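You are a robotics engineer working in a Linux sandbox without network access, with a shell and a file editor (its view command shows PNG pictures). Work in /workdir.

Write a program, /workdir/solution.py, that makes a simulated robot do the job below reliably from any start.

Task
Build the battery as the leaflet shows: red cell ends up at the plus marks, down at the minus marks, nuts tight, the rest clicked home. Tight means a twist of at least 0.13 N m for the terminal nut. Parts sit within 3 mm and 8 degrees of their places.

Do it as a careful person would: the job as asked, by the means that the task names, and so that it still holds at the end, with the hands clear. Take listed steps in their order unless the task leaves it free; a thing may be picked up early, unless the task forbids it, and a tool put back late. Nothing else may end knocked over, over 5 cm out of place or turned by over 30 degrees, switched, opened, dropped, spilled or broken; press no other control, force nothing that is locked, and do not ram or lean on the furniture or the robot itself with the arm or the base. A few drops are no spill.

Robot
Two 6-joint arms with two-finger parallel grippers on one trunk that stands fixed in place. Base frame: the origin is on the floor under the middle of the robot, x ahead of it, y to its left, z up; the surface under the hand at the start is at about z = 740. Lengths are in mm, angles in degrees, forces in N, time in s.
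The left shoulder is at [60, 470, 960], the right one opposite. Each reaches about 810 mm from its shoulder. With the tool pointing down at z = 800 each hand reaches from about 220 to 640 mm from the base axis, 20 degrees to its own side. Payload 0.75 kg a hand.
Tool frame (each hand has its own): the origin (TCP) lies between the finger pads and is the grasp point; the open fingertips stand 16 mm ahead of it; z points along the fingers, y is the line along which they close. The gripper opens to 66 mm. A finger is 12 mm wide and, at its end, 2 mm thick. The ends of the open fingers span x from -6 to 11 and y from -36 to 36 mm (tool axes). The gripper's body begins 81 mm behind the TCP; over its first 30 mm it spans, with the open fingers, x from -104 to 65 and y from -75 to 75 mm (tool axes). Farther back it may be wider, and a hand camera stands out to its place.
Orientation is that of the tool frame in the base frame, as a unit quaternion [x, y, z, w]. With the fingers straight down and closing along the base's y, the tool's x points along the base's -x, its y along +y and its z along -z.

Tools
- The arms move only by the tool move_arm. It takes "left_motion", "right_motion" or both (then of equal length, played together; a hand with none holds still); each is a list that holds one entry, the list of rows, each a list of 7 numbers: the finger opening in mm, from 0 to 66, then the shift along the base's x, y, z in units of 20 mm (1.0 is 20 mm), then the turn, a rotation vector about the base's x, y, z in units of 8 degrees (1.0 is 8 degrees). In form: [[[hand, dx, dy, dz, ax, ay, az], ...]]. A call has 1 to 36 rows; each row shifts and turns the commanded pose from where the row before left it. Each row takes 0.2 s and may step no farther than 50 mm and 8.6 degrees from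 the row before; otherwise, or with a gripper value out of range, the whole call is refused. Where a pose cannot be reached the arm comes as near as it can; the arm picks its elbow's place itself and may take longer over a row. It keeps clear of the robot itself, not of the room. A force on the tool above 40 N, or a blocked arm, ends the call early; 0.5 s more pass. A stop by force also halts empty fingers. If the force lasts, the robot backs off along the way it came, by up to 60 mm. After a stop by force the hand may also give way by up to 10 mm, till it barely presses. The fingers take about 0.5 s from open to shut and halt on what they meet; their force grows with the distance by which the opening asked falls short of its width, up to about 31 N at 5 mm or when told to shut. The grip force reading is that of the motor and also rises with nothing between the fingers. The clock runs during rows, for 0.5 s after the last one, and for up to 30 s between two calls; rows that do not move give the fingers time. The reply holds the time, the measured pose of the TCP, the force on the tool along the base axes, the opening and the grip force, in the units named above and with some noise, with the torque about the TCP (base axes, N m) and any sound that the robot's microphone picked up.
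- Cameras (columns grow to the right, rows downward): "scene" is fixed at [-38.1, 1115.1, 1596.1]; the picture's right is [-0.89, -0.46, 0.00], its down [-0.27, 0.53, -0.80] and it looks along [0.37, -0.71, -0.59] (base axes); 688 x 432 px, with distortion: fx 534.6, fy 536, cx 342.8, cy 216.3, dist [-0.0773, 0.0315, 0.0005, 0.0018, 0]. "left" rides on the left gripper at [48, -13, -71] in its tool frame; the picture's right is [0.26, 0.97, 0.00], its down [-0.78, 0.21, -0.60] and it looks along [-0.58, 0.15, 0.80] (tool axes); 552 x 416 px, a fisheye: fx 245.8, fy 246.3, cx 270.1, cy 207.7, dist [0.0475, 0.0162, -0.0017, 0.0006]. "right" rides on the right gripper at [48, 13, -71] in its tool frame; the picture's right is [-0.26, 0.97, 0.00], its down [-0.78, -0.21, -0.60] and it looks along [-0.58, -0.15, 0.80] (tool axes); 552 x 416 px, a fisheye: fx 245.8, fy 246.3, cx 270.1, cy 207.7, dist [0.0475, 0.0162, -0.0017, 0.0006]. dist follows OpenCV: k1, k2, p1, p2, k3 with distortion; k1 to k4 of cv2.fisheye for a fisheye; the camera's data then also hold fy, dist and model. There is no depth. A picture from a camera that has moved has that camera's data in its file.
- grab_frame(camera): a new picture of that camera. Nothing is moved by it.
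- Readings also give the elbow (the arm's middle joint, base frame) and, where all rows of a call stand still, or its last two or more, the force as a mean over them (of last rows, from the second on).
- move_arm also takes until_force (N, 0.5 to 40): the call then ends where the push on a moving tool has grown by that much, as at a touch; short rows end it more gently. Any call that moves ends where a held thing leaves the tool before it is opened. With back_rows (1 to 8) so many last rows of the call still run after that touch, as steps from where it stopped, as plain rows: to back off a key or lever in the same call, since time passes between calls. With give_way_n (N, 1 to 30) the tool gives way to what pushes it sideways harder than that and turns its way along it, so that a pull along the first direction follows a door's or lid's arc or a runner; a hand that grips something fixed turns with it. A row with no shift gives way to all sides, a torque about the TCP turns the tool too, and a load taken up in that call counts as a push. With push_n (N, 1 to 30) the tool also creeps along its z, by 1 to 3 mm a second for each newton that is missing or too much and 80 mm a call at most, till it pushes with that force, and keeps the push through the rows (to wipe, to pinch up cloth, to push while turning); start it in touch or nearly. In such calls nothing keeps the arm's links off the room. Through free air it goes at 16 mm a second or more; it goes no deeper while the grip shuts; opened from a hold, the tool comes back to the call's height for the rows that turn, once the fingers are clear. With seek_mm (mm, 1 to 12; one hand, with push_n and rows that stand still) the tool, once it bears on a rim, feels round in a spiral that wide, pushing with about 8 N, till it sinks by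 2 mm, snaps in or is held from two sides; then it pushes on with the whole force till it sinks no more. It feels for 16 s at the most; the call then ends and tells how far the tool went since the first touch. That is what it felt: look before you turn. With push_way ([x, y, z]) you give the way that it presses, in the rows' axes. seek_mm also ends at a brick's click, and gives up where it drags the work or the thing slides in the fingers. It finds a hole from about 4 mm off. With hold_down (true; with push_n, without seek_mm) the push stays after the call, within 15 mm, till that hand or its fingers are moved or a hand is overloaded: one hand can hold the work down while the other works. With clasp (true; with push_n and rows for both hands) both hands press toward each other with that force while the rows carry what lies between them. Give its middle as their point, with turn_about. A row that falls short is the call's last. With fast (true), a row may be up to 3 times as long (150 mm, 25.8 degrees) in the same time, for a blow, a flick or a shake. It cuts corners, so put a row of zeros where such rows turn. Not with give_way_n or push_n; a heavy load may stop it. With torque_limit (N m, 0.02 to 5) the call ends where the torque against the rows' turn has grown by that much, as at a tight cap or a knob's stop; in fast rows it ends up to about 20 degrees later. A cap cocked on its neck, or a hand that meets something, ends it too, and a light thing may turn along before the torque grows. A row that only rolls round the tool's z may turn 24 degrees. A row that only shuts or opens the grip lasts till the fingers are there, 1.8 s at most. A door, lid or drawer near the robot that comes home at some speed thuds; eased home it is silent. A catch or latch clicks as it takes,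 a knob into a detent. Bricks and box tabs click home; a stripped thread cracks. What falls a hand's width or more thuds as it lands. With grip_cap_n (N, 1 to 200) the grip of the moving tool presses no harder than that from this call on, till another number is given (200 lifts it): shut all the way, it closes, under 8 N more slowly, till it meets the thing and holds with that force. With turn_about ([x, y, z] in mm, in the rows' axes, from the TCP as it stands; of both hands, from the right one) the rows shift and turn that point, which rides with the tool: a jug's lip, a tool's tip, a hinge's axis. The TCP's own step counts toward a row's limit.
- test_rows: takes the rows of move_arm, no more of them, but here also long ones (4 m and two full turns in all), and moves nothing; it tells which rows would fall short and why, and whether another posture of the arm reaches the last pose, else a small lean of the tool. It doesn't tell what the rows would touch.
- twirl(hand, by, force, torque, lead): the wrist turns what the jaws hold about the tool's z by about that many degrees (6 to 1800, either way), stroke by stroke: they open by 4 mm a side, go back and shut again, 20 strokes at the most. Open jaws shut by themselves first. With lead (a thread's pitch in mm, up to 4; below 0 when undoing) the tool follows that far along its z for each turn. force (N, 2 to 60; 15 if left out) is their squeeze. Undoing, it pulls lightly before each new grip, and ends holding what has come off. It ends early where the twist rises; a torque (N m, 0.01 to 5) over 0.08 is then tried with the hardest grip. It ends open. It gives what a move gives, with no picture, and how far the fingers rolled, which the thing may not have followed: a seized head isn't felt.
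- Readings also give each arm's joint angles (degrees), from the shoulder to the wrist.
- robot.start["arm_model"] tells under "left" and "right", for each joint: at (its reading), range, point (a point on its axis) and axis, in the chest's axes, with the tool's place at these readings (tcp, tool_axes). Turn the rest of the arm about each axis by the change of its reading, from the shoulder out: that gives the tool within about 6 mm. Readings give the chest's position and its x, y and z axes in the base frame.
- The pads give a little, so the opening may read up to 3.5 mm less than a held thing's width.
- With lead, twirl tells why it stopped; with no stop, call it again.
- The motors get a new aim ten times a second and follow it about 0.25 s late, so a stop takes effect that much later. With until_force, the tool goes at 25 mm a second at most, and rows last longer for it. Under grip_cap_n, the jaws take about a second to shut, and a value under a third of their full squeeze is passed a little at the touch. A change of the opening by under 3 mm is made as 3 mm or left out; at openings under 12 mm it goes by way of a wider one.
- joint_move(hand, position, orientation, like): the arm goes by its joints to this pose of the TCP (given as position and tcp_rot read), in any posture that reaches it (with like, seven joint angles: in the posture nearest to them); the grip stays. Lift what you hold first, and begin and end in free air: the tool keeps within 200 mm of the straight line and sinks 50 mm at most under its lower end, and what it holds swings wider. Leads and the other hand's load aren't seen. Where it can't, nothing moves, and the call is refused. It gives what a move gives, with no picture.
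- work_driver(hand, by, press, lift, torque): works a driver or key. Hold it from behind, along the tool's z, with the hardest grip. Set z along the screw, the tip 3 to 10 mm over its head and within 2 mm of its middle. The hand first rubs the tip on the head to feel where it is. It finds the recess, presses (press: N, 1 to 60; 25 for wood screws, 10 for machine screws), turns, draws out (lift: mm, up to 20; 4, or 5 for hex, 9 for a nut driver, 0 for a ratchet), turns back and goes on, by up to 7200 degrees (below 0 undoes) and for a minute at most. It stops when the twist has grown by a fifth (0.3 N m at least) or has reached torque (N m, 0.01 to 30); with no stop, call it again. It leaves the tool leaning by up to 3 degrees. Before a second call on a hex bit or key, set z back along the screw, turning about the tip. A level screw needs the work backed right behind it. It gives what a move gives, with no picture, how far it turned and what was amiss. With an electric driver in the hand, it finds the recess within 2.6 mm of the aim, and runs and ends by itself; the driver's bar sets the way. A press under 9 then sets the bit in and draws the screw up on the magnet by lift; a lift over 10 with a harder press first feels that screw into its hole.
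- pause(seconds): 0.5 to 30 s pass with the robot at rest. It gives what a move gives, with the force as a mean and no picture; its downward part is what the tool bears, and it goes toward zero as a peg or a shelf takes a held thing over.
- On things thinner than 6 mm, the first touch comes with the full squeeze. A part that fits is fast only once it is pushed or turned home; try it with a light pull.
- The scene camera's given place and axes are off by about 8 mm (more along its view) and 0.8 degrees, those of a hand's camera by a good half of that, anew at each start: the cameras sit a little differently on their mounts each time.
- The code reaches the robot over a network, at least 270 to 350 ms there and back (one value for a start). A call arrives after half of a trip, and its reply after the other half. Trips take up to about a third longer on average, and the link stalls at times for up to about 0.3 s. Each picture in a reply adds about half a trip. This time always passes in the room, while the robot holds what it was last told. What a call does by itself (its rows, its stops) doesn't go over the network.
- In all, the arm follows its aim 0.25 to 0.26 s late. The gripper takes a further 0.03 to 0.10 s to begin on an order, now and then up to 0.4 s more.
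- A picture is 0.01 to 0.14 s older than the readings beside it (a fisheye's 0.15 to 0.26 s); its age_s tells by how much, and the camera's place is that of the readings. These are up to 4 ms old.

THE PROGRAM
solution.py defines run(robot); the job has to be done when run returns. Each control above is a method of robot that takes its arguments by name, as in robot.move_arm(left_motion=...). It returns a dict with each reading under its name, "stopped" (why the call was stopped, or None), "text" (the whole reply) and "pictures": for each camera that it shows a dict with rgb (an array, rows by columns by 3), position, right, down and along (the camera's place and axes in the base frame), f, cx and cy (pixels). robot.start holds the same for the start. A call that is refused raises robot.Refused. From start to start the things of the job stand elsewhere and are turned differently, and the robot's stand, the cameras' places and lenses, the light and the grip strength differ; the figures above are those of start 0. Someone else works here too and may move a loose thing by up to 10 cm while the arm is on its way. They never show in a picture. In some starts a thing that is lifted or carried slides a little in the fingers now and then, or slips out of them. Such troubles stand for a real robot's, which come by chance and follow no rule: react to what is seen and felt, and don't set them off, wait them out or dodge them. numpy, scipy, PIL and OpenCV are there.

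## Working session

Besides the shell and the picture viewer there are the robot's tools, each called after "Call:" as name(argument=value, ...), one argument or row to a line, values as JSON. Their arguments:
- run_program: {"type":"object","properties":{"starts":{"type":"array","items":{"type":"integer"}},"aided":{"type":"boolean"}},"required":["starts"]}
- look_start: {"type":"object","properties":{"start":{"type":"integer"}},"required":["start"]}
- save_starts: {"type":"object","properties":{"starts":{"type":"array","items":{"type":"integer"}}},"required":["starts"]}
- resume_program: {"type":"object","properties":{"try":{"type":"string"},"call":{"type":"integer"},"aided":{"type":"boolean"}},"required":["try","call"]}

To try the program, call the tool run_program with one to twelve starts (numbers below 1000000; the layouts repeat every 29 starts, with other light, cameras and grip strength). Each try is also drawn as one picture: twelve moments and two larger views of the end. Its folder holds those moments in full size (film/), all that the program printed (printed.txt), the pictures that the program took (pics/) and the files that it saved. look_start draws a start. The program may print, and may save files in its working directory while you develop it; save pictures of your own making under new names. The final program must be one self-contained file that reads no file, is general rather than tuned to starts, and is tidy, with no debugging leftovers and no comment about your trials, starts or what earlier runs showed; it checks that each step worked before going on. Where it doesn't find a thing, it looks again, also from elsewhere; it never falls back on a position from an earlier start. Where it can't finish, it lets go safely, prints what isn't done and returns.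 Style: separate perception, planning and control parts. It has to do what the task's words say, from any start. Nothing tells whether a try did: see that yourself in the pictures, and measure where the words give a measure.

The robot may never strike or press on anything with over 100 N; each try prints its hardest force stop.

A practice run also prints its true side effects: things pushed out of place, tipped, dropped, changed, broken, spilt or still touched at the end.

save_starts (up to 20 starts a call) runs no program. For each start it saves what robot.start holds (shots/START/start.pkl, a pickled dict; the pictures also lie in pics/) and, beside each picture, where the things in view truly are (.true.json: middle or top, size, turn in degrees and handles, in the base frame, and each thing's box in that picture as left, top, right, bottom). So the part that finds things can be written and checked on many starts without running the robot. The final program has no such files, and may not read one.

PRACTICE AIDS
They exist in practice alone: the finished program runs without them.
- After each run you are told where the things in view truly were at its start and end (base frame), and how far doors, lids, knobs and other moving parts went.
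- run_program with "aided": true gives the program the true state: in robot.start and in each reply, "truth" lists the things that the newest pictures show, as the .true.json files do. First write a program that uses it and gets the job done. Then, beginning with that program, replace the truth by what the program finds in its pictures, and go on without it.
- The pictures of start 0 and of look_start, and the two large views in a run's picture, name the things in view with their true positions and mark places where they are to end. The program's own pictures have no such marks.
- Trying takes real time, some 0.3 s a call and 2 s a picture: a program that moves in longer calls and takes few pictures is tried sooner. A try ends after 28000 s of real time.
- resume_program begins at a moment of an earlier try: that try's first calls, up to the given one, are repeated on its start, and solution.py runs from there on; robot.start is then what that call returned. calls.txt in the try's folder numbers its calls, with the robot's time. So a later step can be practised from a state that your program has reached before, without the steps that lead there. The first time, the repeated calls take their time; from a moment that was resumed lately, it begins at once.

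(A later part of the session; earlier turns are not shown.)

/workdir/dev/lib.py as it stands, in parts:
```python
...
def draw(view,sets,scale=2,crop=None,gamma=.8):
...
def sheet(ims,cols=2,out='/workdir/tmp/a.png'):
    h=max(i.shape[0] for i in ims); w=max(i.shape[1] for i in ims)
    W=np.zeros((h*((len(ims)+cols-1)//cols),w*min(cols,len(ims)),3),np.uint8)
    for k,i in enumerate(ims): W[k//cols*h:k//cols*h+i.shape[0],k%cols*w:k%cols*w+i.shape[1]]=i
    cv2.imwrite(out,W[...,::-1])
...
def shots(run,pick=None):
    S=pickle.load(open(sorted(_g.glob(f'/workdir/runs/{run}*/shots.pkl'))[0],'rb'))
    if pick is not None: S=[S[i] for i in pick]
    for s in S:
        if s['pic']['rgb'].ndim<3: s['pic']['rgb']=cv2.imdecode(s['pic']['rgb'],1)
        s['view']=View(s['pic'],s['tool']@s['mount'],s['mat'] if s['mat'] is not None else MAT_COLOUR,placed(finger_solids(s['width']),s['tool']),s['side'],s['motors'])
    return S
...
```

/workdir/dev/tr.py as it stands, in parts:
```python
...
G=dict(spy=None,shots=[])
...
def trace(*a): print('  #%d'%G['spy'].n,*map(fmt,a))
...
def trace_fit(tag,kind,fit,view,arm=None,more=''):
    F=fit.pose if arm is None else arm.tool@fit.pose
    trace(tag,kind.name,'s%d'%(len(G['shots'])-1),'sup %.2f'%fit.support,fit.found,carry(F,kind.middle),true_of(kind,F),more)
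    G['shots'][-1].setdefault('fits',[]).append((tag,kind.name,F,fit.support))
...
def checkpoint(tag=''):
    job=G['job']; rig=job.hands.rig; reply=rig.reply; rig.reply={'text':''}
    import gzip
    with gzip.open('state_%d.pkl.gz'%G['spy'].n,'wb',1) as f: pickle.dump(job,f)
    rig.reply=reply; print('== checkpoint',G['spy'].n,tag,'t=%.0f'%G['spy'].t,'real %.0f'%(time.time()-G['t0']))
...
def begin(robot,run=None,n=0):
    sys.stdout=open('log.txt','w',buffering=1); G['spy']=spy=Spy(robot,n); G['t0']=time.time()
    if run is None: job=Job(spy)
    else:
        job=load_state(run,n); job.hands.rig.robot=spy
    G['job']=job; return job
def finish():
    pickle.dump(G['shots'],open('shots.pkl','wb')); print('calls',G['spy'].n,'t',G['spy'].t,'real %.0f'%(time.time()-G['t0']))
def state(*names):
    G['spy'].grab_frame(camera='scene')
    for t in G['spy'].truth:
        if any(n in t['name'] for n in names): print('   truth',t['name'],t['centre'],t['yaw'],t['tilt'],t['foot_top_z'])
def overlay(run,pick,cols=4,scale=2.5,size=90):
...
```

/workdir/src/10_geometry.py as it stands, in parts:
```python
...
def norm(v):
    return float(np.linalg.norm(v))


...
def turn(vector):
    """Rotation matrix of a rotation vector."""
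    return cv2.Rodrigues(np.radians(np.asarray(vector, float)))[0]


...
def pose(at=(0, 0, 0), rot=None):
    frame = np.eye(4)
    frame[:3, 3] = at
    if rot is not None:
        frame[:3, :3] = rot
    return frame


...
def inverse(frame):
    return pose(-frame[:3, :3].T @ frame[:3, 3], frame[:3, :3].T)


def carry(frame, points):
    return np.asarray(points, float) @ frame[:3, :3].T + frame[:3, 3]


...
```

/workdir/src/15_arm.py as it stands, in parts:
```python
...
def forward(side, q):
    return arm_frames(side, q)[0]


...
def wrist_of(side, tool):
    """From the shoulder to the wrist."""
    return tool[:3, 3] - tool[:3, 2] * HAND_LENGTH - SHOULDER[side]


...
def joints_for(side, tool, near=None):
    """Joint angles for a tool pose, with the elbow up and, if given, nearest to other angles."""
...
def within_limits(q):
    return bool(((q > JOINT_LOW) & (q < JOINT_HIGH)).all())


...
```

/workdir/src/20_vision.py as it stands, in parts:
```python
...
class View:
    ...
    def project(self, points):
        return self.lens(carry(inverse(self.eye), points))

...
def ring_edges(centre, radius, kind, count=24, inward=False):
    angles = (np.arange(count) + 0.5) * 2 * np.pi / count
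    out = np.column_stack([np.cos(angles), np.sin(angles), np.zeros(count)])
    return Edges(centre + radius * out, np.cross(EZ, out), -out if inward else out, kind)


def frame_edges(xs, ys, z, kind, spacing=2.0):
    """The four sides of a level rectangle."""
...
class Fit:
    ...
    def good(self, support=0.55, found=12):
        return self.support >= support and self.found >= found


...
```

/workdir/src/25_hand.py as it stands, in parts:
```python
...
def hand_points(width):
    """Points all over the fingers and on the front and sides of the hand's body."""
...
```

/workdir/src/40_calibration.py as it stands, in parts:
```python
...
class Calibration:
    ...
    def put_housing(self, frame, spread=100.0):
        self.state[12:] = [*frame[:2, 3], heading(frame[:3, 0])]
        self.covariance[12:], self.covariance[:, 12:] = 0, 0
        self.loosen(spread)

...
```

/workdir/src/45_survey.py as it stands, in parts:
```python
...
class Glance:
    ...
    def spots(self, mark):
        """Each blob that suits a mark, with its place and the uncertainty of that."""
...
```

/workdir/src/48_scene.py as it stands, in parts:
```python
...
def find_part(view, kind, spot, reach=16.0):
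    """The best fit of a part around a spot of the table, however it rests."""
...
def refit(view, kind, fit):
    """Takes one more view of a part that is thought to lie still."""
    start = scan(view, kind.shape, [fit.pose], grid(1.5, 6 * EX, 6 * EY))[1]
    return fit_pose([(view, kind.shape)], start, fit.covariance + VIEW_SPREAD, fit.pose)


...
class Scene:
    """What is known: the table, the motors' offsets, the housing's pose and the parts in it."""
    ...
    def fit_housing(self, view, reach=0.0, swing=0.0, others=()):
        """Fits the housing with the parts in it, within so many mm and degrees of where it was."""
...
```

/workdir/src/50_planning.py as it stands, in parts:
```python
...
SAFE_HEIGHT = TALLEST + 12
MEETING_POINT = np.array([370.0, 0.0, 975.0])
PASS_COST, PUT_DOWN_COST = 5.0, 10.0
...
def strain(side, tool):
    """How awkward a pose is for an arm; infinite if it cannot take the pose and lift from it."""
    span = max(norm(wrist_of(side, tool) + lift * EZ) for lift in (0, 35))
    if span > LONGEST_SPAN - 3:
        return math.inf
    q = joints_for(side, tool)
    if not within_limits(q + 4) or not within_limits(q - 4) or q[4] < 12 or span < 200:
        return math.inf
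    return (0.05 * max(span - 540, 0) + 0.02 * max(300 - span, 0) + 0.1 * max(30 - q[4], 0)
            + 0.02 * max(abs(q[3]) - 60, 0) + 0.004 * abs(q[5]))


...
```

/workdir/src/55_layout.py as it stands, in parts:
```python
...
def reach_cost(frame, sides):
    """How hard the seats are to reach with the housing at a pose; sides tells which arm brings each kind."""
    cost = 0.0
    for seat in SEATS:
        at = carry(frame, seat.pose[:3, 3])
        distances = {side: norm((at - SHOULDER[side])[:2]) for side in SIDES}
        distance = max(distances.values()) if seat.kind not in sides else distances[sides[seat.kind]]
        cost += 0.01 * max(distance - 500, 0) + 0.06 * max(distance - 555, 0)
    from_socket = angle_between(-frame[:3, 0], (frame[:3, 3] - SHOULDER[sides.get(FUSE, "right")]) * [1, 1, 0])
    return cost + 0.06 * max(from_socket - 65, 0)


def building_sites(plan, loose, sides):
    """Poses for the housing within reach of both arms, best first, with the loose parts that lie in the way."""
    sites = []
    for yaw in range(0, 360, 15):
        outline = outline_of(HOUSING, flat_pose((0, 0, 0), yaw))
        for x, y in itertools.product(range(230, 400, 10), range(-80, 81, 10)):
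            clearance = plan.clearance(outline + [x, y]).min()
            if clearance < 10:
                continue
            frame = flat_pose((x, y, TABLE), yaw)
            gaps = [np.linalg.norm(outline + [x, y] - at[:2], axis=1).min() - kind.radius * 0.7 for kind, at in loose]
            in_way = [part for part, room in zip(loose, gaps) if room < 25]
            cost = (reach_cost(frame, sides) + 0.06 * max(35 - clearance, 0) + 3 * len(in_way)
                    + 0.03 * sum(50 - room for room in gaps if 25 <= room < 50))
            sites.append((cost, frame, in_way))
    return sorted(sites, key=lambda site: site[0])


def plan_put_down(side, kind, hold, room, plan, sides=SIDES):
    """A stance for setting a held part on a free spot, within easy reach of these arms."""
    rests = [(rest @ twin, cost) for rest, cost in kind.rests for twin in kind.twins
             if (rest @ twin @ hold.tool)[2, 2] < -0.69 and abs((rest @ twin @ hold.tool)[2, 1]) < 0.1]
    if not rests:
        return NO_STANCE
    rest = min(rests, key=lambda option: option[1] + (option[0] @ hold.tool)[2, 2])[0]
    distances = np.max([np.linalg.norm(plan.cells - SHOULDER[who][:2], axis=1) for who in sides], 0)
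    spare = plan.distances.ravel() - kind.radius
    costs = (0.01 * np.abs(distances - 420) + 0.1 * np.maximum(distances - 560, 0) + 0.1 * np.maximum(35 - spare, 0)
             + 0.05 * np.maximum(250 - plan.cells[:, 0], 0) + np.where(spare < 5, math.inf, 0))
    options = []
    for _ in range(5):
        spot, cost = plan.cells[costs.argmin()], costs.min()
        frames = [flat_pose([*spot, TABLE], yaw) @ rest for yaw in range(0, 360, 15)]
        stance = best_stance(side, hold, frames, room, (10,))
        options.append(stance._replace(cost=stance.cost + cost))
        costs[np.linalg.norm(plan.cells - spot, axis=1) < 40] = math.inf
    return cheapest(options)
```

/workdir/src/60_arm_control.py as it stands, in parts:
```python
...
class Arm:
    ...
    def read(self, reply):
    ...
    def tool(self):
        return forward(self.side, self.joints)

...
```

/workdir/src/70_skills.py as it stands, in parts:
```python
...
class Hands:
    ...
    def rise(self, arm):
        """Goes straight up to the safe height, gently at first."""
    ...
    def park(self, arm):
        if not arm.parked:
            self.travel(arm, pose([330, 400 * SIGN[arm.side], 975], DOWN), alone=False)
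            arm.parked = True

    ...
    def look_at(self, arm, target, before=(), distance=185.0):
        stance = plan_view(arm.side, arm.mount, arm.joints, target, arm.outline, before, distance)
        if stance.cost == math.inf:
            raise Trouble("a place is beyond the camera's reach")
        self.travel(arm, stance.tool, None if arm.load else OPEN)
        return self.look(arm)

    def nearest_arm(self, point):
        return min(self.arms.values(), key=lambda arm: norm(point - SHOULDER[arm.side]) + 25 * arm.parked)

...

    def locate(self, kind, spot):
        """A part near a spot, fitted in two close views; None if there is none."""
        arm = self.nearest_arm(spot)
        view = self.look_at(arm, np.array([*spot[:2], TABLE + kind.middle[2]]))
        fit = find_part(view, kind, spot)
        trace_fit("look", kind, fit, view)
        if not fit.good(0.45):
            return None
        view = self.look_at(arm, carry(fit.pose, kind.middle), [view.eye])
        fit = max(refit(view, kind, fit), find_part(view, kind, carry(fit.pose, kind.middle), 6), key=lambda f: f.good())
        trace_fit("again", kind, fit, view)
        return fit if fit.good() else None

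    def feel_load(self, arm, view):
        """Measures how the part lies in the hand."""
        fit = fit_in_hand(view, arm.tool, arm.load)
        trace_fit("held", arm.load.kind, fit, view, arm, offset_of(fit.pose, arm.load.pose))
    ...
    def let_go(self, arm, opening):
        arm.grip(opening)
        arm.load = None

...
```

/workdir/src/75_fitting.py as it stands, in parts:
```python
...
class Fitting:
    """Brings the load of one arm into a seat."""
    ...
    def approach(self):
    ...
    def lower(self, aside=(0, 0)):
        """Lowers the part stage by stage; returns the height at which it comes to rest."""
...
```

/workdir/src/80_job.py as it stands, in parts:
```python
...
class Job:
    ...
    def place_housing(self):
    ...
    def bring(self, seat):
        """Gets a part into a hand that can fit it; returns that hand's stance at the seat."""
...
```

```bash
cd /workdir; tail -32 runs/018_start25/log.txt | cut -c1-220
```

```text
  #44 look housing s18 sup 0.98 338 [383.6 93.8 791.0] err [0.6 -7.2 5.0] tilt 1/0 yaw -3.2 
  #44 housing left 0.98 338 [0.0 0.0 5.0 0.3 0.9 -0.0] H [379.8 96.4 166.9] off [0.0 0.4 0.2 -0.2 0.3 0.0]
  #46 housing left 1.00 331 [-0.3 -0.5 -0.3 -0.1 0.1 -0.0] H [379.6 96.6 167.3] off [0.0 0.4 0.2 -0.3 0.3 -0.4]
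  #48 housing left 0.99 353 [-1.8 -1.0 -1.6 0.2 0.9 -0.0] H [377.9 98.9 168.3] off [0.0 0.3 0.2 -0.5 0.9 -1.4]
  #50 housing left 0.94 312 [-0.7 1.5 0.5 0.3 -0.4 0.3] H [378.0 98.4 169.3] off [0.0 0.3 0.2 -0.5 0.9 -2.2]
  #53 no housing 0 0.3 106
  #53 housing right 0.95 335 [-4.1 -14.0 6.3 -0.7 1.4 1.5] H [381.0 102.2 169.7] off [-0.3 0.0 0.3 0.5 1.4 0.6]
  #55 housing right 0.96 333 [-0.3 3.1 -0.9 1.0 0.2 0.1] H [381.9 103.3 169.7] off [-0.4 0.1 0.3 0.8 0.8 0.6]
  #57 housing right 0.97 349 [-0.3 -1.1 -1.7 -0.2 0.3 -0.2] H [381.5 103.1 169.8] off [-0.5 0.1 0.1 1.2 1.2 -0.0]
== checkpoint 57 ready t=123 real 82
  #57 here 131.7 sites 4774 [(np.float64(7.5), array([230., -40.]), -90.00000000000001, 1), (np.float64(7.6), array([230., -50.]), -90.00000000000001, 1), (np.float64(7.7), array([230., -30.]), -90.00000000000001, 1)]
  #59 look cover s25 sup 0.33 43 [316.3 -33.9 751.9] err [-12.7 35.1 -3.1] tilt 0/0 yaw -1.2 
  #59 stance 15.2 left
  #62 hover housing s26 sup 0.98 250 [380.5 103.7 786.8] err [-2.5 2.7 0.8] tilt 0/0 yaw -0.2 
  #65 grip 54.6 55 [-0.8 -0.2 -0.1 0.1 -0.1 -0.0]
  #67 held housing s27 sup 0.97 228 [380.9 103.8 898.6] err [-2.1 2.8 0.6] tilt 0/0 yaw -0.3 [0.5 -0.1 -0.3 -0.1 -0.0 -0.0]
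  #70 held housing s28 sup 0.95 224 [230.5 -39.7 810.5] err [-1.5 1.3 1.5] tilt 0/1 yaw -0.4 [-0.1 -0.2 0.1 -0.3 0.0 -0.0]
   #71 move_arm 158.9 None ["left hand out of reach, approached as far as the arm can: row 1 (row 1: the arm would meet the robot's body; short by 7.0 mm and 0.0 degrees)"]
Traceback (most recent call last):
  File "solution.py", line 7, in run
    job.place_housing(); checkpoint('placed')
    ~~~~~~~~~~~~~~~~~^^
  File "/workdir/src/80_job.py", line 74, in place_housing
    scene.calibration.put_housing(hands.put_down(arm, site @ inverse(arm.load.pose)), 5)
                                  ~~~~~~~~~~~~~~^^^^^^^^^^^^^^^^^^^^^^^^^^^^^^^^^^^^
  File "/workdir/src/70_skills.py", line 188, in put_down
    self.move(arm, arm.line_to(shifted(tool, -1.5 * EZ), 8), False)
    ~~~~~~~~~^^^^^^^^^^^^^^^^^^^^^^^^^^^^^^^^^^^^^^^^^^^^^^^^^^^^^^
  File "/workdir/src/70_skills.py", line 33, in move
    raise Trouble(f"the {arm.side} hand was stopped")
lib.Trouble: the left hand was stopped
calls 71 t 158.9 real 110
```

View /workdir/runs/018_start25/film.png

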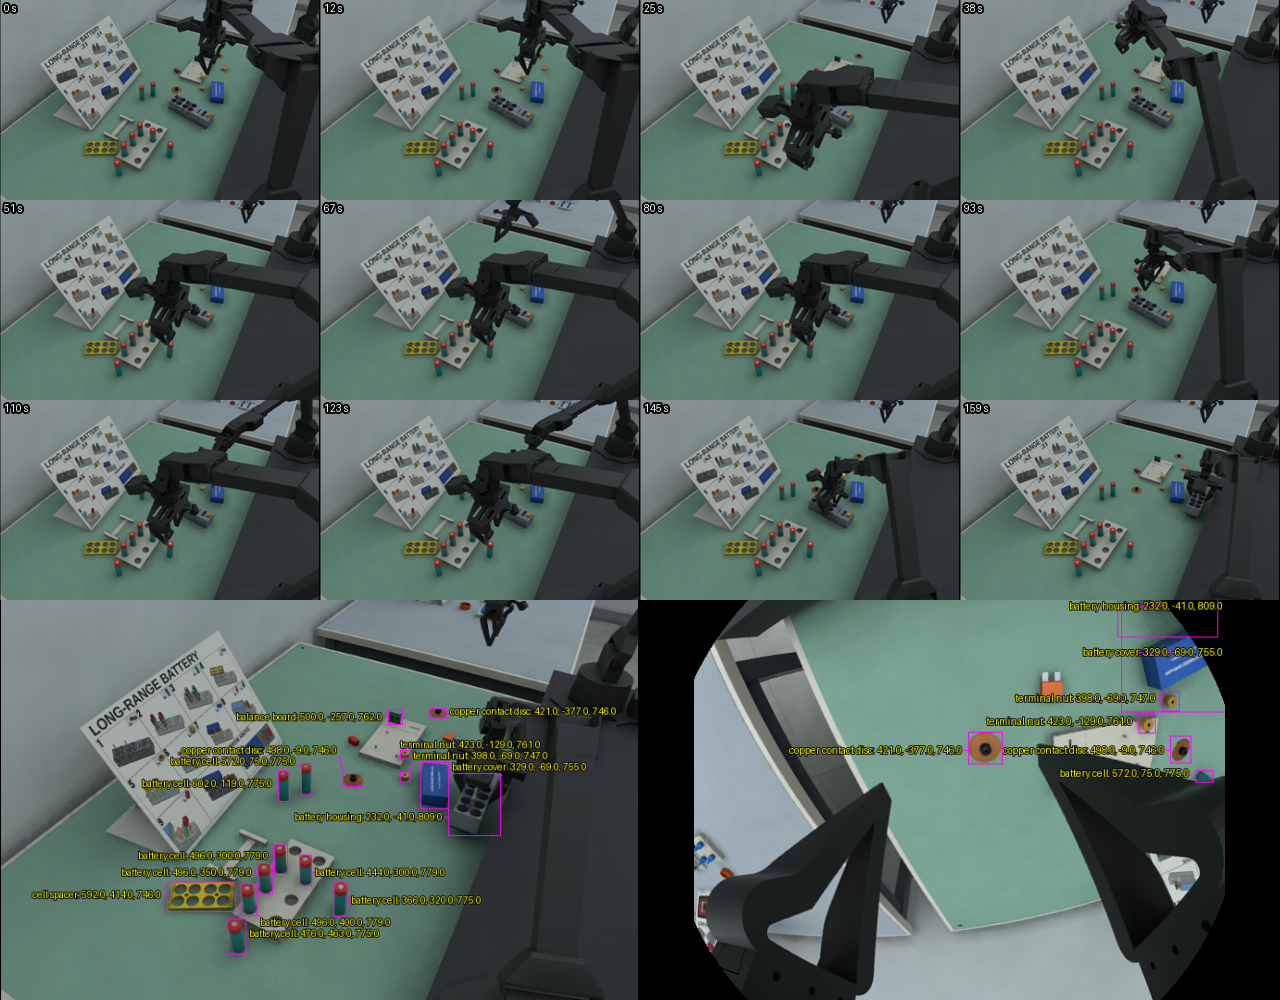

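```bash
cd /workdir; cat > solution.py <<'E'
import sys; sys.path.insert(0,'/workdir/dev')
from tr import *
import re
def run(robot):
  job=begin(robot)
  try:
    arm=job.arms['left']; job.hands.park(job.arms['right']); job.hands.park(arm)
    first=True
    for y in (0,150,300):
      for z in (755,790,830,900):
        out=[]
        for roll in (0,45,90,135,180,225,270,315):
            rot=turn(EZ*roll)@DOWN
            T=pose([330,y,z],rot); s,w=gap(arm.aim,T)
            rows=[[30.,*(s/20),*(w/8)]]+[[30.,-.3,0,0,0,0,0]]*33
            o=robot.test_rows(left_motion=[[[float(x) for x in r] for r in rows]])
            if first: print(o['text'][:700]); first=False
            m=re.findall(r'row (\d+): ([^;)]*); short by ([\d.]+) mm',o['text'])
            out.append('%d:%s'%(roll,'%.0f%s'%(330-6*(int(m[0][0])-1)+float(m[0][2]),'' if 'body' in m[0][1] else '?') if m else '-'))
        print(y,z,out)
  except Exception: traceback.print_exc(file=sys.stdout)
  finally: finish()
E
```

```text
(no output)
```

Call:
run_program(
  starts=[25],
)

```text
start 25: the program ran to its end; ended at 44 s after 100 calls; force stops 0; side effects: none; picture: runs/019_start25/film.png
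truly, at the start (base frame, mm): battery housing middle [383.0, 101.0, 786.0], turned 170.0 degrees; battery cell middle [476.0, 463.0, 775.0], turned -38.0 degrees; battery cell middle [366.0, 320.0, 775.0], turned -148.0 degrees; battery cell middle [444.0, 300.0, 779.0], turned -90.0 degrees; battery cell middle [602.0, 119.0, 775.0], turned 85.0 degrees; battery cell middle [496.0, 400.0, 779.0], turned -90.0 degrees; battery cell middle [496.0, 350.0, 779.0], turned -90.0 degrees; battery cell middle [496.0, 300.0, 779.0], turned -90.0 degrees; battery cell middle [572.0, 75.0, 775.0], turned 132.0 degrees; cell spacer middle [592.0, 414.0, 746.0], turned 31.0 degrees; copper contact disc middle [498.0, -9.0, 746.0], turned -165.0 degrees; copper contact disc middle [421.0, -377.0, 746.0], turned 65.0 degrees; terminal nut middle [398.0, -69.0, 747.0], turned -89.0 degrees; terminal nut middle [423.0, -129.0, 761.0], turned 166.0 degrees; battery cover middle [329.0, -69.0, 755.0], turned -71.0 degrees; balance board middle [500.0, -257.0, 762.0], turned -90.0 degrees
truly, at the end (base frame, mm): battery housing middle [383.0, 101.0, 786.0], turned 170.0 degrees; battery cell middle [476.0, 463.0, 775.0], turned -38.0 degrees; battery cell middle [366.0, 320.0, 775.0], turned -148.0 degrees; battery cell middle [444.0, 300.0, 779.0], turned -90.0 degrees; battery cell middle [602.0, 119.0, 775.0], turned 85.0 degrees; battery cell middle [496.0, 400.0, 779.0], turned -90.0 degrees; battery cell middle [496.0, 350.0, 779.0], turned -90.0 degrees; battery cell middle [496.0, 300.0, 779.0], turned -90.0 degrees; battery cell middle [572.0, 75.0, 775.0], turned 132.0 degrees; cell spacer middle [592.0, 414.0, 746.0], turned 31.0 degrees; copper contact disc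 middle [498.0, -9.0, 746.0], turned -165.0 degrees; copper contact disc middle [421.0, -377.0, 746.0], turned 65.0 degrees; terminal nut middle [398.0, -69.0, 747.0], turned -89.0 degrees; terminal nut middle [423.0, -129.0, 761.0], turned 166.0 degrees; battery cover middle [329.0, -69.0, 755.0], turned -71.0 degrees; balance board middle [500.0, -257.0, 762.0], turned -90.0 degrees
```

```bash
cd /workdir; cat runs/019_start25/log.txt | cut -c1-900
```

```text
left hand would fall short: row 17, 18, 19, 20, 21, 22, 23, 24, 25, 26, 27, 28, 29, 30, 31, 32, 33, 34 (row 17: the arm would meet the robot's body; short by 7.0 mm and 0.0 degrees; no clear posture reaches the last pose from here)
0 755 ['0:241', '45:242', '90:254', '135:-', '180:-', '225:243', '270:254', '315:242']
0 790 ['0:204', '45:238', '90:237', '135:-', '180:-', '225:236', '270:237', '315:238']
0 830 ['0:191', '45:217', '90:221', '135:-', '180:-', '225:215', '270:222', '315:217']
0 900 ['0:-', '45:-', '90:-', '135:-', '180:-', '225:-', '270:-', '315:-']
150 755 ['0:241', '45:242', '90:254', '135:-', '180:-', '225:243', '270:254', '315:242']
150 790 ['0:204', '45:238', '90:237', '135:-', '180:-', '225:236', '270:237', '315:238']
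150 830 ['0:191', '45:218', '90:221', '135:-', '180:-', '225:215', '270:222', '315:218']
150 900 ['0:-', '45:-', '90:-', '135:-', '180:-', '225:-', '270:-', '315:-']
300 755 ['0:241', '45:242', '90:254', '135:243', '180:-', '225:243', '270:254', '315:242']
300 790 ['0:204', '45:238', '90:237', '135:-', '180:-', '225:236', '270:237', '315:238']
300 830 ['0:191', '45:218', '90:221', '135:-', '180:-', '225:215', '270:222', '315:218']
300 900 ['0:-', '45:-', '90:-', '135:-', '180:-', '225:-', '270:-', '315:-']
calls 4 t 8.6 real 47
```

```bash
cd /workdir; cat > dev/ed.py <<'E'
def sub(f,a,b,n=1):
    import glob
    f=glob.glob('/workdir/src/'+f+'*')[0] if not f.startswith('/') else f
    s=open(f).read(); assert s.count(a)>=1,(f,a); assert n!=1 or s.count(a)==1,('many',f,a); open(f,'w').write(s.replace(a,b))
def fn(f,name,new):
    """replace a function or method (by its def line) with new text"""
    import glob,re
    f=glob.glob('/workdir/src/'+f+'*')[0]; L=open(f).read().split('\n')
    i=[k for k,l in enumerate(L) if re.match(r'\s*(def|class) %s\b'%name,l)]; assert len(i)==1,(name,i); i=i[0]
    ind=len(L[i])-len(L[i].lstrip()); j=i+1
    while j<len(L) and (not L[j].strip() or len(L[j])-len(L[j].lstrip())>ind): j+=1
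    while not L[j-1].strip(): j-=1
    open(f,'w').write('\n'.join(L[:i]+new.strip('\n').split('\n')+L[j:]))
E
cd dev; python3 - <<'E'
from ed import *
sub('50_','''MEETING_POINT =''','''TRUNK_FRONT, TRUNK_TOP = 192.0, 852.0
MEETING_POINT =''')
sub('50_','''    q = joints_for(side, tool)
    if not within_limits(q + 4)''','''    if tool[0, 3] < TRUNK_FRONT + 200:
        x, _, z = carry(tool, hand_points(50)).T
        if ((x < TRUNK_FRONT) & (z < TRUNK_TOP)).any():
            return math.inf
    q = joints_for(side, tool)
    if not within_limits(q + 4)''')
sub('55_','''        cost += 0.01 * max(distance - 500, 0) + 0.06 * max(distance - 555, 0)
''','''        cost += 0.01 * max(distance - 500, 0) + 0.06 * max(distance - 555, 0) + 0.2 * max(TRUNK_FRONT + 62 - at[0], 0)
''')
sub('55_','range(230, 400, 10)','range(270, 400, 10)')
sub('55_','0.05 * np.maximum(250 - plan.cells[:, 0], 0)','0.1 * np.maximum(300 - plan.cells[:, 0], 0)')
fn('70_','locate','''
    def locate(self, kind, spot):
        """A part near a spot, fitted in two close views; None if there is none."""
        arm = self.nearest_arm(spot)
        view = self.look_at(arm, np.array([*spot[:2], TABLE + kind.middle[2]]))
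        blobs = [at for mark in kind.marks for _, at, _ in self.scene.table.glances[-1].spots(mark)]
        near = sorted((at for at in blobs if norm((at - spot)[:2]) < 20 + 0.6 * kind.radius), key=lambda at: norm(at - spot))
        fit = max((find_part(view, kind, at) for at in near[:2] or [spot]), key=merit)
        trace_fit("look", kind, fit, view)
        if not fit.good(0.45):
            return None
        view = self.look_at(arm, carry(fit.pose, kind.middle), [view.eye])
        fit = max(refit(view, kind, fit), find_part(view, kind, carry(fit.pose, kind.middle), 6), key=lambda f: f.good())
        trace_fit("again", kind, fit, view)
        return fit if fit.good() else None
''')
E
cd ..; cat > solution.py <<'E'
import sys; sys.path.insert(0,'/workdir/dev')
from tr import *
def run(robot):
  job=begin(robot,'018',57)
  try:
    job.place_housing(); checkpoint('placed')
    seat=SEATS[0]
    st=job.bring(seat); checkpoint('brought')
    F=Fitting(job.hands,seat,st); F.approach(); F.aim(); F.lower(); arm=F.arm
    job.hands.let_go(arm,st.opening); job.hands.rise(arm); state('cell','housing')
  except Exception: traceback.print_exc(file=sys.stdout)
  finally: finish()
E
```

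```text
(no output)
```

Call:
resume_program(
  try="018_start25",
  call=57,
  aided=true,
)

```text
start 25: the program ran to its end; ended at 261 s after 56 calls; force stops 0; side effects: none; picture: runs/020_start25/film.png
truly, at the start (base frame, mm): battery housing middle [383.0, 101.0, 786.0], turned 170.0 degrees; battery cell middle [476.0, 463.0, 775.0], turned -38.0 degrees; battery cell middle [366.0, 320.0, 775.0], turned -148.0 degrees; battery cell middle [444.0, 300.0, 779.0], turned -90.0 degrees; battery cell middle [602.0, 119.0, 775.0], turned 85.0 degrees; battery cell middle [496.0, 400.0, 779.0], turned -90.0 degrees; battery cell middle [496.0, 350.0, 779.0], turned -90.0 degrees; battery cell middle [496.0, 300.0, 779.0], turned -90.0 degrees; battery cell middle [572.0, 75.0, 775.0], turned 132.0 degrees; cell spacer middle [592.0, 414.0, 746.0], turned 31.0 degrees; copper contact disc middle [498.0, -9.0, 746.0], turned -165.0 degrees; copper contact disc middle [421.0, -377.0, 746.0], turned 65.0 degrees; terminal nut middle [398.0, -69.0, 747.0], turned -89.0 degrees; terminal nut middle [423.0, -129.0, 761.0], turned 166.0 degrees; battery cover middle [329.0, -69.0, 755.0], turned -71.0 degrees; balance board middle [500.0, -257.0, 762.0], turned -90.0 degrees
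truly, at the end (base frame, mm): battery housing middle [271.0, -42.0, 786.0], turned -90.0 degrees; battery cell middle [476.0, 463.0, 775.0], turned -38.0 degrees; battery cell middle [366.0, 320.0, 775.0], turned -148.0 degrees; battery cell middle [444.0, 300.0, 779.0], turned -90.0 degrees; battery cell middle [602.0, 119.0, 775.0], turned 85.0 degrees; battery cell middle [496.0, 400.0, 779.0], turned -90.0 degrees; battery cell middle [496.0, 350.0, 779.0], turned -90.0 degrees; battery cell middle [496.0, 300.0, 779.0], turned -90.0 degrees; battery cell middle [572.0, 75.0, 775.0], turned 132.0 degrees; cell spacer middle [592.0, 414.0, 746.0], turned 31.0 degrees; copper contact disc middle [498.0, -9.0, 746.0], turned -165.0 degrees; copper contact disc middle [421.0, -377.0, 746.0], turned 65.0 degrees; terminal nut middle [398.0, -69.0, 747.0], turned -89.0 degrees; terminal nut middle [423.0, -129.0, 761.0], turned 166.0 degrees; battery cover middle [495.0, -464.0, 755.0], turned -179.0 degrees; balance board middle [500.0, -257.0, 762.0], turned -90.0 degrees
```

```bash
cd /workdir; cat runs/020*/log.txt | cut -c1-200
```

```text
  #57 here 131.7 sites 4502 [(10.6, array([270., -40.]), -90.00000000000001, 2), (10.7, array([270., -30.]), -90.00000000000001, 2), (11.4, array([270., -50.]), -90.00000000000001, 2)]
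  #59 look cover s0 sup 0.95 124 [327.0 -68.6 750.5] err [-2.0 0.4 -4.5] tilt 1/0 yaw -0.8 
  #61 again cover s1 sup 0.96 125 [327.6 -69.2 751.2] err [-1.4 -0.2 -3.8] tilt 1/0 yaw -0.9 
  #63 hover cover s2 sup 1.00 110 [326.4 -68.0 752.4] err [-2.6 1.0 -2.6] tilt 1/0 yaw -0.9 
  #66 grip 54.0 55 [-0.0 0.1 0.7 -0.2 0.0 -0.0]
  #68 held cover s3 sup 0.99 108 [324.7 -68.9 868.7] err [-3.3 1.1 -3.3] tilt 1/0 yaw -0.4 [-0.1 -0.2 -0.4 -0.7 0.8 0.1]
  #68 aside 0.1 [-1.0 0.0 0.0 493.4 0.0 1.0 0.0 -465.1 -0.0 0.0 -1.0 767.7 0.0 0.0 0.0 1.0]
  #71 held cover s4 sup 0.98 106 [493.6 -464.8 779.5] err [-5.4 0.2 -1.5] tilt 1/1 yaw -0.7 [-0.0 -0.1 0.0 -0.2 0.1 -0.0]
  #72 put down [0.2 0.7 1.1 0.0 0.2 0.0]
  #77 look cover s5 sup 0.00 0 [288.9 -36.8 755.0] err [-206.1 427.2 0.0] tilt 0/0 yaw -1.0 
  #77 stance 1.3 left
  #80 hover housing s6 sup 0.97 246 [380.4 103.9 786.4] err [-2.6 2.9 0.4] tilt 0/0 yaw -0.3 
  #83 grip 54.6 55 [1.1 0.1 2.0 -0.1 0.2 0.1]
  #85 held housing s7 sup 0.97 234 [379.9 104.2 897.1] err [-2.1 2.2 0.1] tilt 1/0 yaw -0.5 [0.5 0.0 -0.0 0.2 0.1 0.1]
  #88 held housing s8 sup 0.95 228 [269.1 -39.9 806.8] err [-1.9 1.1 0.8] tilt 0/0 yaw -0.3 [-0.1 -0.1 -0.0 -0.1 0.0 -0.0]
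  #89 put down [0.8 1.0 -0.6 -0.0 0.3 0.3]
  #94 housing left 0.99 354 [0.7 0.7 0.4 0.3 -0.7 -0.1] H [269.0 -40.8 -90.3] off [0.5 0.2 0.3 -0.2 1.1 -2.3]
  #96 housing left 0.96 355 [-0.9 0.3 -0.1 0.3 0.1 0.1] H [269.2 -40.6 -90.3] off [0.5 0.3 0.3 -0.3 1.1 -2.3]
  #99 housing right 0.96 338 [0.1 0.1 1.5 0.5 -1.0 -0.4] H [268.4 -40.0 -90.3] off [-0.5 -0.0 0.5 1.4 0.8 -0.2]
  #101 housing right 0.98 337 [-0.3 -0.8 -1.7 0.2 -0.5 0.0] H [267.6 -40.3 -90.2] off [-0.5 -0.1 0.4 1.5 1.0 -0.3]
== checkpoint 101 placed t=227 real 79
  #104 look cell s13 sup 0.75 66 [568.8 77.3 770.9] err [-3.2 2.3 -4.1] tilt 1/0 
  #107 again cell s14 sup 0.90 80 [569.8 76.5 770.9] err [-2.2 1.5 -4.1] tilt 1/0 
  #107 pick 4.2 left 35 [0.4 -0.4 -0.9]
  #109 hover cell s15 sup 0.91 82 [568.9 78.4 769.7] err [-3.1 3.4 -5.3] tilt 1/0 
Traceback (most recent call last):
  File "solution.py", line 8, in run
    st=job.bring(seat); checkpoint('brought')
  File "/workdir/src/80_job.py", line 122, in bring
    arm = next((arm for arm in self.arms.values() if arm.load), None) or self.fetch(seat, ways)
                                                                         ~~~~~~~~~~^^^^^^^^^^^^
  File "/workdir/src/80_job.py", line 114, in fetch
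    hands.take(kind, fit, stance)
    ~~~~~~~~~~^^^^^^^^^^^^^^^^^^^
  File "/workdir/src/70_skills.py", line 171, in take
    raise Trouble(f"something is in the way at the {kind.name}")
lib.Trouble: something is in the way at the cell
calls 113 t 260.7 real 98
```

```bash
cd /workdir; tail -8 runs/020*/calls.txt | cut -c1-700; ls runs/020*/ runs/020*/film | head -40; python3 - <<'E'
import sys; sys.path.insert(0,'/workdir/dev')
from tr import *
overlay('020',[2,3,13,15],4,1.6,100)
E
```

```text
106 247.1 s move_arm
107 247.6 s grab_frame
108 254.0 s move_arm
109 254.3 s grab_frame
110 256.0 s move_arm
111 257.5 s move_arm
112 259.0 s move_arm
113 260.7 s move_arm
runs/020_start25/:
calls.txt
film
film.png
log.txt
pics
printed.txt
shots.pkl
solution.py
state_101.pkl.gz

runs/020_start25/film:
00_0s.png
01_18s.png
02_38s.png
03_51s.png
04_74s.png
05_93s.png
06_117s.png
07_141s.png
08_169s.png
09_190s.png
10_227s.png
11_261s.png
```

View /workdir/tmp/a.png

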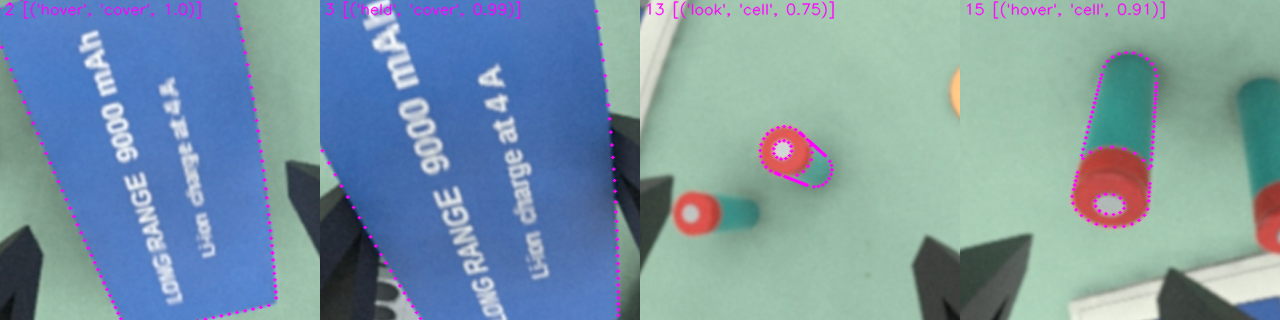

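```bash
cd /workdir; cat >> dev/tr.py <<'E'
_follow=Arm.follow
def follow(arm,path,free=True,*a,**k):
    q0=arm.joints; d=_follow(arm,path,free,*a,**k)
    if G.get('verbose'):
        T=forward(arm.side,path[-1]); s,w=gap(T,arm.tool)
        trace('     mv',arm.side[0],'free' if free else 'cont',len(path),'by',gap(forward(arm.side,q0),T)[0],'res',s,w,'dq',(arm.joints-path[-1])*10,'F',arm.force,'span %.0f'%norm(wrist_of(arm.side,T)))
    return d
Arm.follow=follow
E
sed -i "s/begin(robot,'018',57)/begin(robot,'020',101); G['verbose']=1/; s/^    job.place_housing.*//" solution.py
```

```text
(no output)
```

Call:
resume_program(
  try="020_start25",
  call=101,
  aided=true,
)

```text
start 25: the program ran to its end; ended at 274 s after 24 calls; force stops 0; side effects: none; picture: runs/021_start25/film.png
truly, at the start (base frame, mm): battery housing middle [383.0, 101.0, 786.0], turned 170.0 degrees; battery cell middle [476.0, 463.0, 775.0], turned -38.0 degrees; battery cell middle [366.0, 320.0, 775.0], turned -148.0 degrees; battery cell middle [444.0, 300.0, 779.0], turned -90.0 degrees; battery cell middle [602.0, 119.0, 775.0], turned 85.0 degrees; battery cell middle [496.0, 400.0, 779.0], turned -90.0 degrees; battery cell middle [496.0, 350.0, 779.0], turned -90.0 degrees; battery cell middle [496.0, 300.0, 779.0], turned -90.0 degrees; battery cell middle [572.0, 75.0, 775.0], turned 132.0 degrees; cell spacer middle [592.0, 414.0, 746.0], turned 31.0 degrees; copper contact disc middle [498.0, -9.0, 746.0], turned -165.0 degrees; copper contact disc middle [421.0, -377.0, 746.0], turned 65.0 degrees; terminal nut middle [398.0, -69.0, 747.0], turned -89.0 degrees; terminal nut middle [423.0, -129.0, 761.0], turned 166.0 degrees; battery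 cover middle [329.0, -69.0, 755.0], turned -71.0 degrees; balance board middle [500.0, -257.0, 762.0], turned -90.0 degrees
truly, at the end (base frame, mm): battery housing middle [271.0, -42.0, 786.0], turned -90.0 degrees; battery cell middle [476.0, 463.0, 775.0], turned -38.0 degrees; battery cell middle [366.0, 320.0, 775.0], turned -148.0 degrees; battery cell middle [444.0, 300.0, 779.0], turned -90.0 degrees; battery cell middle [602.0, 119.0, 775.0], turned 85.0 degrees; battery cell middle [496.0, 400.0, 779.0], turned -90.0 degrees; battery cell middle [496.0, 350.0, 779.0], turned -90.0 degrees; battery cell middle [496.0, 300.0, 779.0], turned -90.0 degrees; battery cell middle [258.0, 33.0, 779.0], turned 162.0 degrees; cell spacer middle [592.0, 414.0, 746.0], turned 31.0 degrees; copper contact disc middle [498.0, -9.0, 746.0], turned -165.0 degrees; copper contact disc middle [421.0, -377.0, 746.0], turned 65.0 degrees; terminal nut middle [398.0, -69.0, 747.0], turned -89.0 degrees; terminal nut middle [423.0, -129.0, 761.0], turned 166.0 degrees; battery cover middle [495.0, -464.0, 755.0], turned -179.0 degrees; balance board middle [500.0, -257.0, 762.0], turned -90.0 degrees
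```

```bash
cd /workdir; cat runs/021*/log.txt | cut -c1-200 | grep -v "^  File\|^    "
```

```text
  #102      mv r free 14 by [56.8 -374.0 74.2] res [1.2 0.1 -0.3] [-0.1 0.1 -0.4] dq [0.4 3.1 -2.4 -1.3 0.3 4.7] F [4.4 2.3 1.0] span 352
  #103      mv l free 16 by [197.3 -297.2 -91.3] res [0.5 -0.8 2.8] [-0.2 -0.4 0.2] dq [-1.0 -2.5 0.3 3.4 -2.3 -4.6] F [-5.1 5.5 0.9] span 502
  #104 look cell s0 sup 0.75 66 [568.4 77.3 771.1] err [-3.6 2.3 -3.9] tilt 1/0 
  #105      mv l free 21 by [-26.2 18.1 -11.4] res [-1.7 0.5 -3.1] [0.2 0.5 -0.3] dq [0.5 1.8 1.8 -6.5 1.4 7.6] F [2.8 -3.2 -2.2] span 470
  #106 again cell s1 sup 0.98 89 [569.3 77.0 769.3] err [-2.7 2.0 -5.7] tilt 1/0 
  #106 pick 4.1 left 35 [0.4 -0.4 -0.9]
  #107      mv l free 10 by [68.9 -41.2 -32.6] res [0.2 0.2 2.5] [0.1 -0.2 -0.1] dq [-0.2 -2.8 0.5 2.6 0.9 -0.3] F [-1.2 0.0 2.0] span 543
  #108 hover cell s2 sup 0.90 81 [568.8 78.5 769.3] err [-3.2 3.5 -5.7] tilt 1/0 
  #109      mv l free 1 by [-0.7 1.3 -14.6] res [-0.6 0.1 -2.7] [0.2 0.1 -0.1] dq [-0.5 2.3 0.2 1.4 -0.3 0.2] F [-2.7 2.0 0.3] span 541
  #110      mv l cont 4 by [0.6 -0.1 -15.3] res [-1.0 0.5 -1.8] [0.2 0.3 0.4] dq [-0.9 0.9 0.8 4.0 1.3 -7.4] F [-3.2 0.8 2.3] span 540
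  #111 grip 19.8 21 [1.0 -0.0 1.3 0.1 -0.0 -0.4]
  #112      mv l free 9 by [0.0 -0.0 122.7] res [0.5 1.2 -5.6] [0.4 0.2 0.2] dq [0.2 4.2 1.6 3.5 -1.8 -2.1] F [5.2 -4.1 -2.1] span 558
  #113 held cell s3 sup 0.97 70 [569.4 79.8 887.6] err [-3.6 2.8 -5.4] tilt 0/1 [0.5 -0.2 1.1 -0.2 -0.3 0.0]
== checkpoint 113 brought t=255 real 17
  #114      mv l free 1 by [-0.0 0.0 4.5] res [0.3 1.5 -0.0] [0.4 0.1 0.1] dq [0.4 0.6 -2.2 3.7 4.7 -1.8] F [0.1 -0.9 -3.7] span 559
  #115      mv l free 12 by [-315.7 -48.6 0.0] res [-1.5 -2.7 0.3] [-0.7 0.3 0.2] dq [-1.3 0.9 -2.3 -2.6 -3.4 -3.9] F [2.3 -6.4 -1.3] span 443
  #116 held cell s4 sup 0.99 71 [253.1 31.3 892.2] err [-3.9 0.3 -3.8] tilt 1/1 [-0.2 0.1 -0.1 -0.1 -0.0 -0.0]
  #116 housing left 0.98 334 [0.1 -1.3 -0.7 0.1 0.1 -0.1] H [267.1 -40.3 -90.1] off [0.3 0.3 0.2 -0.2 1.3 -2.8]
  #117      mv l free 6 by [0.4 2.4 -70.2] res [-0.0 0.4 2.1] [-0.4 0.0 0.1] dq [0.6 -4.3 2.8 -0.4 -2.1 -1.3] F [0.8 2.5 0.9] span 427
  #118 held cell s5 sup 0.96 69 [253.3 34.1 824.6] err [-4.7 1.1 -3.4] tilt 1/1 [-0.6 0.1 0.1 -0.0 0.4 -0.1]
  #118 aim housing s5 sup 0.95 305 [265.4 -40.9 785.8] err [-5.6 1.1 -0.2] tilt 0/0 yaw -0.3 [0.3 -1.1 0.2 0.0 -0.1 -0.2]
  #118 aim [0.1 0.3 45.8] [-0.5 0.4 0.2]
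  #119      mv l cont 5 by [-0.7 -0.6 -14.1] res [-0.3 -0.2 -0.3] [-0.2 0.3 -0.1] dq [1.0 -0.8 1.2 -3.0 -3.6 2.0] F [1.7 -0.4 2.0] span 424
  #119 lower 31.7 [0.4 -0.7 31.4] F [1.7 -0.4 2.0]
  #120      mv l cont 4 by [0.4 0.2 -6.7] res [-0.5 -0.0 -0.3] [-0.2 0.3 -0.1] dq [0.7 -1.0 1.8 -2.4 -3.8 1.2] F [1.1 -0.9 0.8] span 423
  #120 lower 24.7 [0.3 -0.8 24.4] F [1.1 -0.9 0.8]
  #121      mv l cont 4 by [0.5 0.0 -6.7] res [-0.6 -0.2 -0.7] [-0.1 0.4 -0.1] dq [0.9 -0.1 0.3 -4.7 -2.7 4.5] F [0.7 0.8 2.0] span 423
  #121 lower 17.7 [0.3 -1.0 17.0] F [0.7 0.8 2.0]
  #122      mv l cont 1 by [0.6 0.2 -4.0] res [-0.4 -0.3 -0.6] [-0.3 0.3 0.1] dq [0.6 -0.1 1.0 -1.9 -3.4 -0.6] F [0.1 -1.2 2.0] span 422
  #122 lower 13 [0.6 -0.7 12.4] F [0.1 -1.2 2.0]
  #124      mv l free 4 by [0.0 -0.0 47.6] res [-0.5 0.2 -2.3] [0.2 0.1 0.3] dq [-0.6 3.2 -0.7 -0.6 1.0 -2.6] F [0.1 -0.7 -3.7] span 429
   truth battery housing [271.0, -42.0, 786.0] -90.0 0 [740.0, 832.0]
   truth battery cell [476.0, 463.0, 775.0] -38.0 0 [740.0, 810.0]
   truth battery cell [366.0, 320.0, 775.0] -148.0 0 [740.0, 810.0]
   truth battery cell [444.0, 300.0, 779.0] -90.0 0 [744.0, 814.0]
   truth battery cell [602.0, 119.0, 775.0] 85.0 0 [740.0, 810.0]
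   truth battery cell [496.0, 400.0, 779.0] -90.0 0 [744.0, 814.0]
   truth battery cell [496.0, 350.0, 779.0] -90.0 0 [744.0, 814.0]
   truth battery cell [496.0, 300.0, 779.0] -90.0 0 [744.0, 814.0]
   truth battery cell [258.0, 33.0, 779.0] 162.0 0 [744.0, 814.0]
   truth cell spacer [592.0, 414.0, 746.0] 31.0 0 [740.0, 753.0]
calls 125 t 273.6 real 32
```

```bash
cd /workdir; cat > tmp/o2.py <<'E'
import sys; sys.path.insert(0,'/workdir/dev')
from tr import *
S=shots('020'); ims=[]
for i in (9,10,11,12):
    s=S[i]; v=s['view']; sc=Scene(); sc.calibration.put_housing(s['H']); f=sc.fit_housing(v,10,4); H=f.pose
    P=[ring_edges(np.array([x,0,92.]),2.5,'any',10).points for x in STUDS]
    b=frame_edges((-91,91),(-27.5,27.5),0,'any',8).points
    t=frame_edges((-91,91),(-27.5,27.5),DECK,'any',8).points
    c=v.project(carry(H,[-30,0,45.]))
    print(f.support, carry(inverse(H),v.eye[:3,3]))
    ims.append(draw(v,[(v.project(carry(H,np.vstack(P))),(255,0,255)),(v.project(carry(H,b)),(255,0,0)),(v.project(carry(H,t)),(0,0,255))],3.0,(c[0]-100,c[1]-80,c[0]+100,c[1]+80)))
sheet(ims,2)
E
python3 tmp/o2.py
```

```text
0.9943820224719101 [ 19.07 -23.99 236.58]
0.9701897018970189 [-93.18 -58.66 206.19]
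0.9686609686609686 [ 52.32 -42.2  229.79]
0.9825072886297376 [-63.95  -1.19 230.3 ]
```

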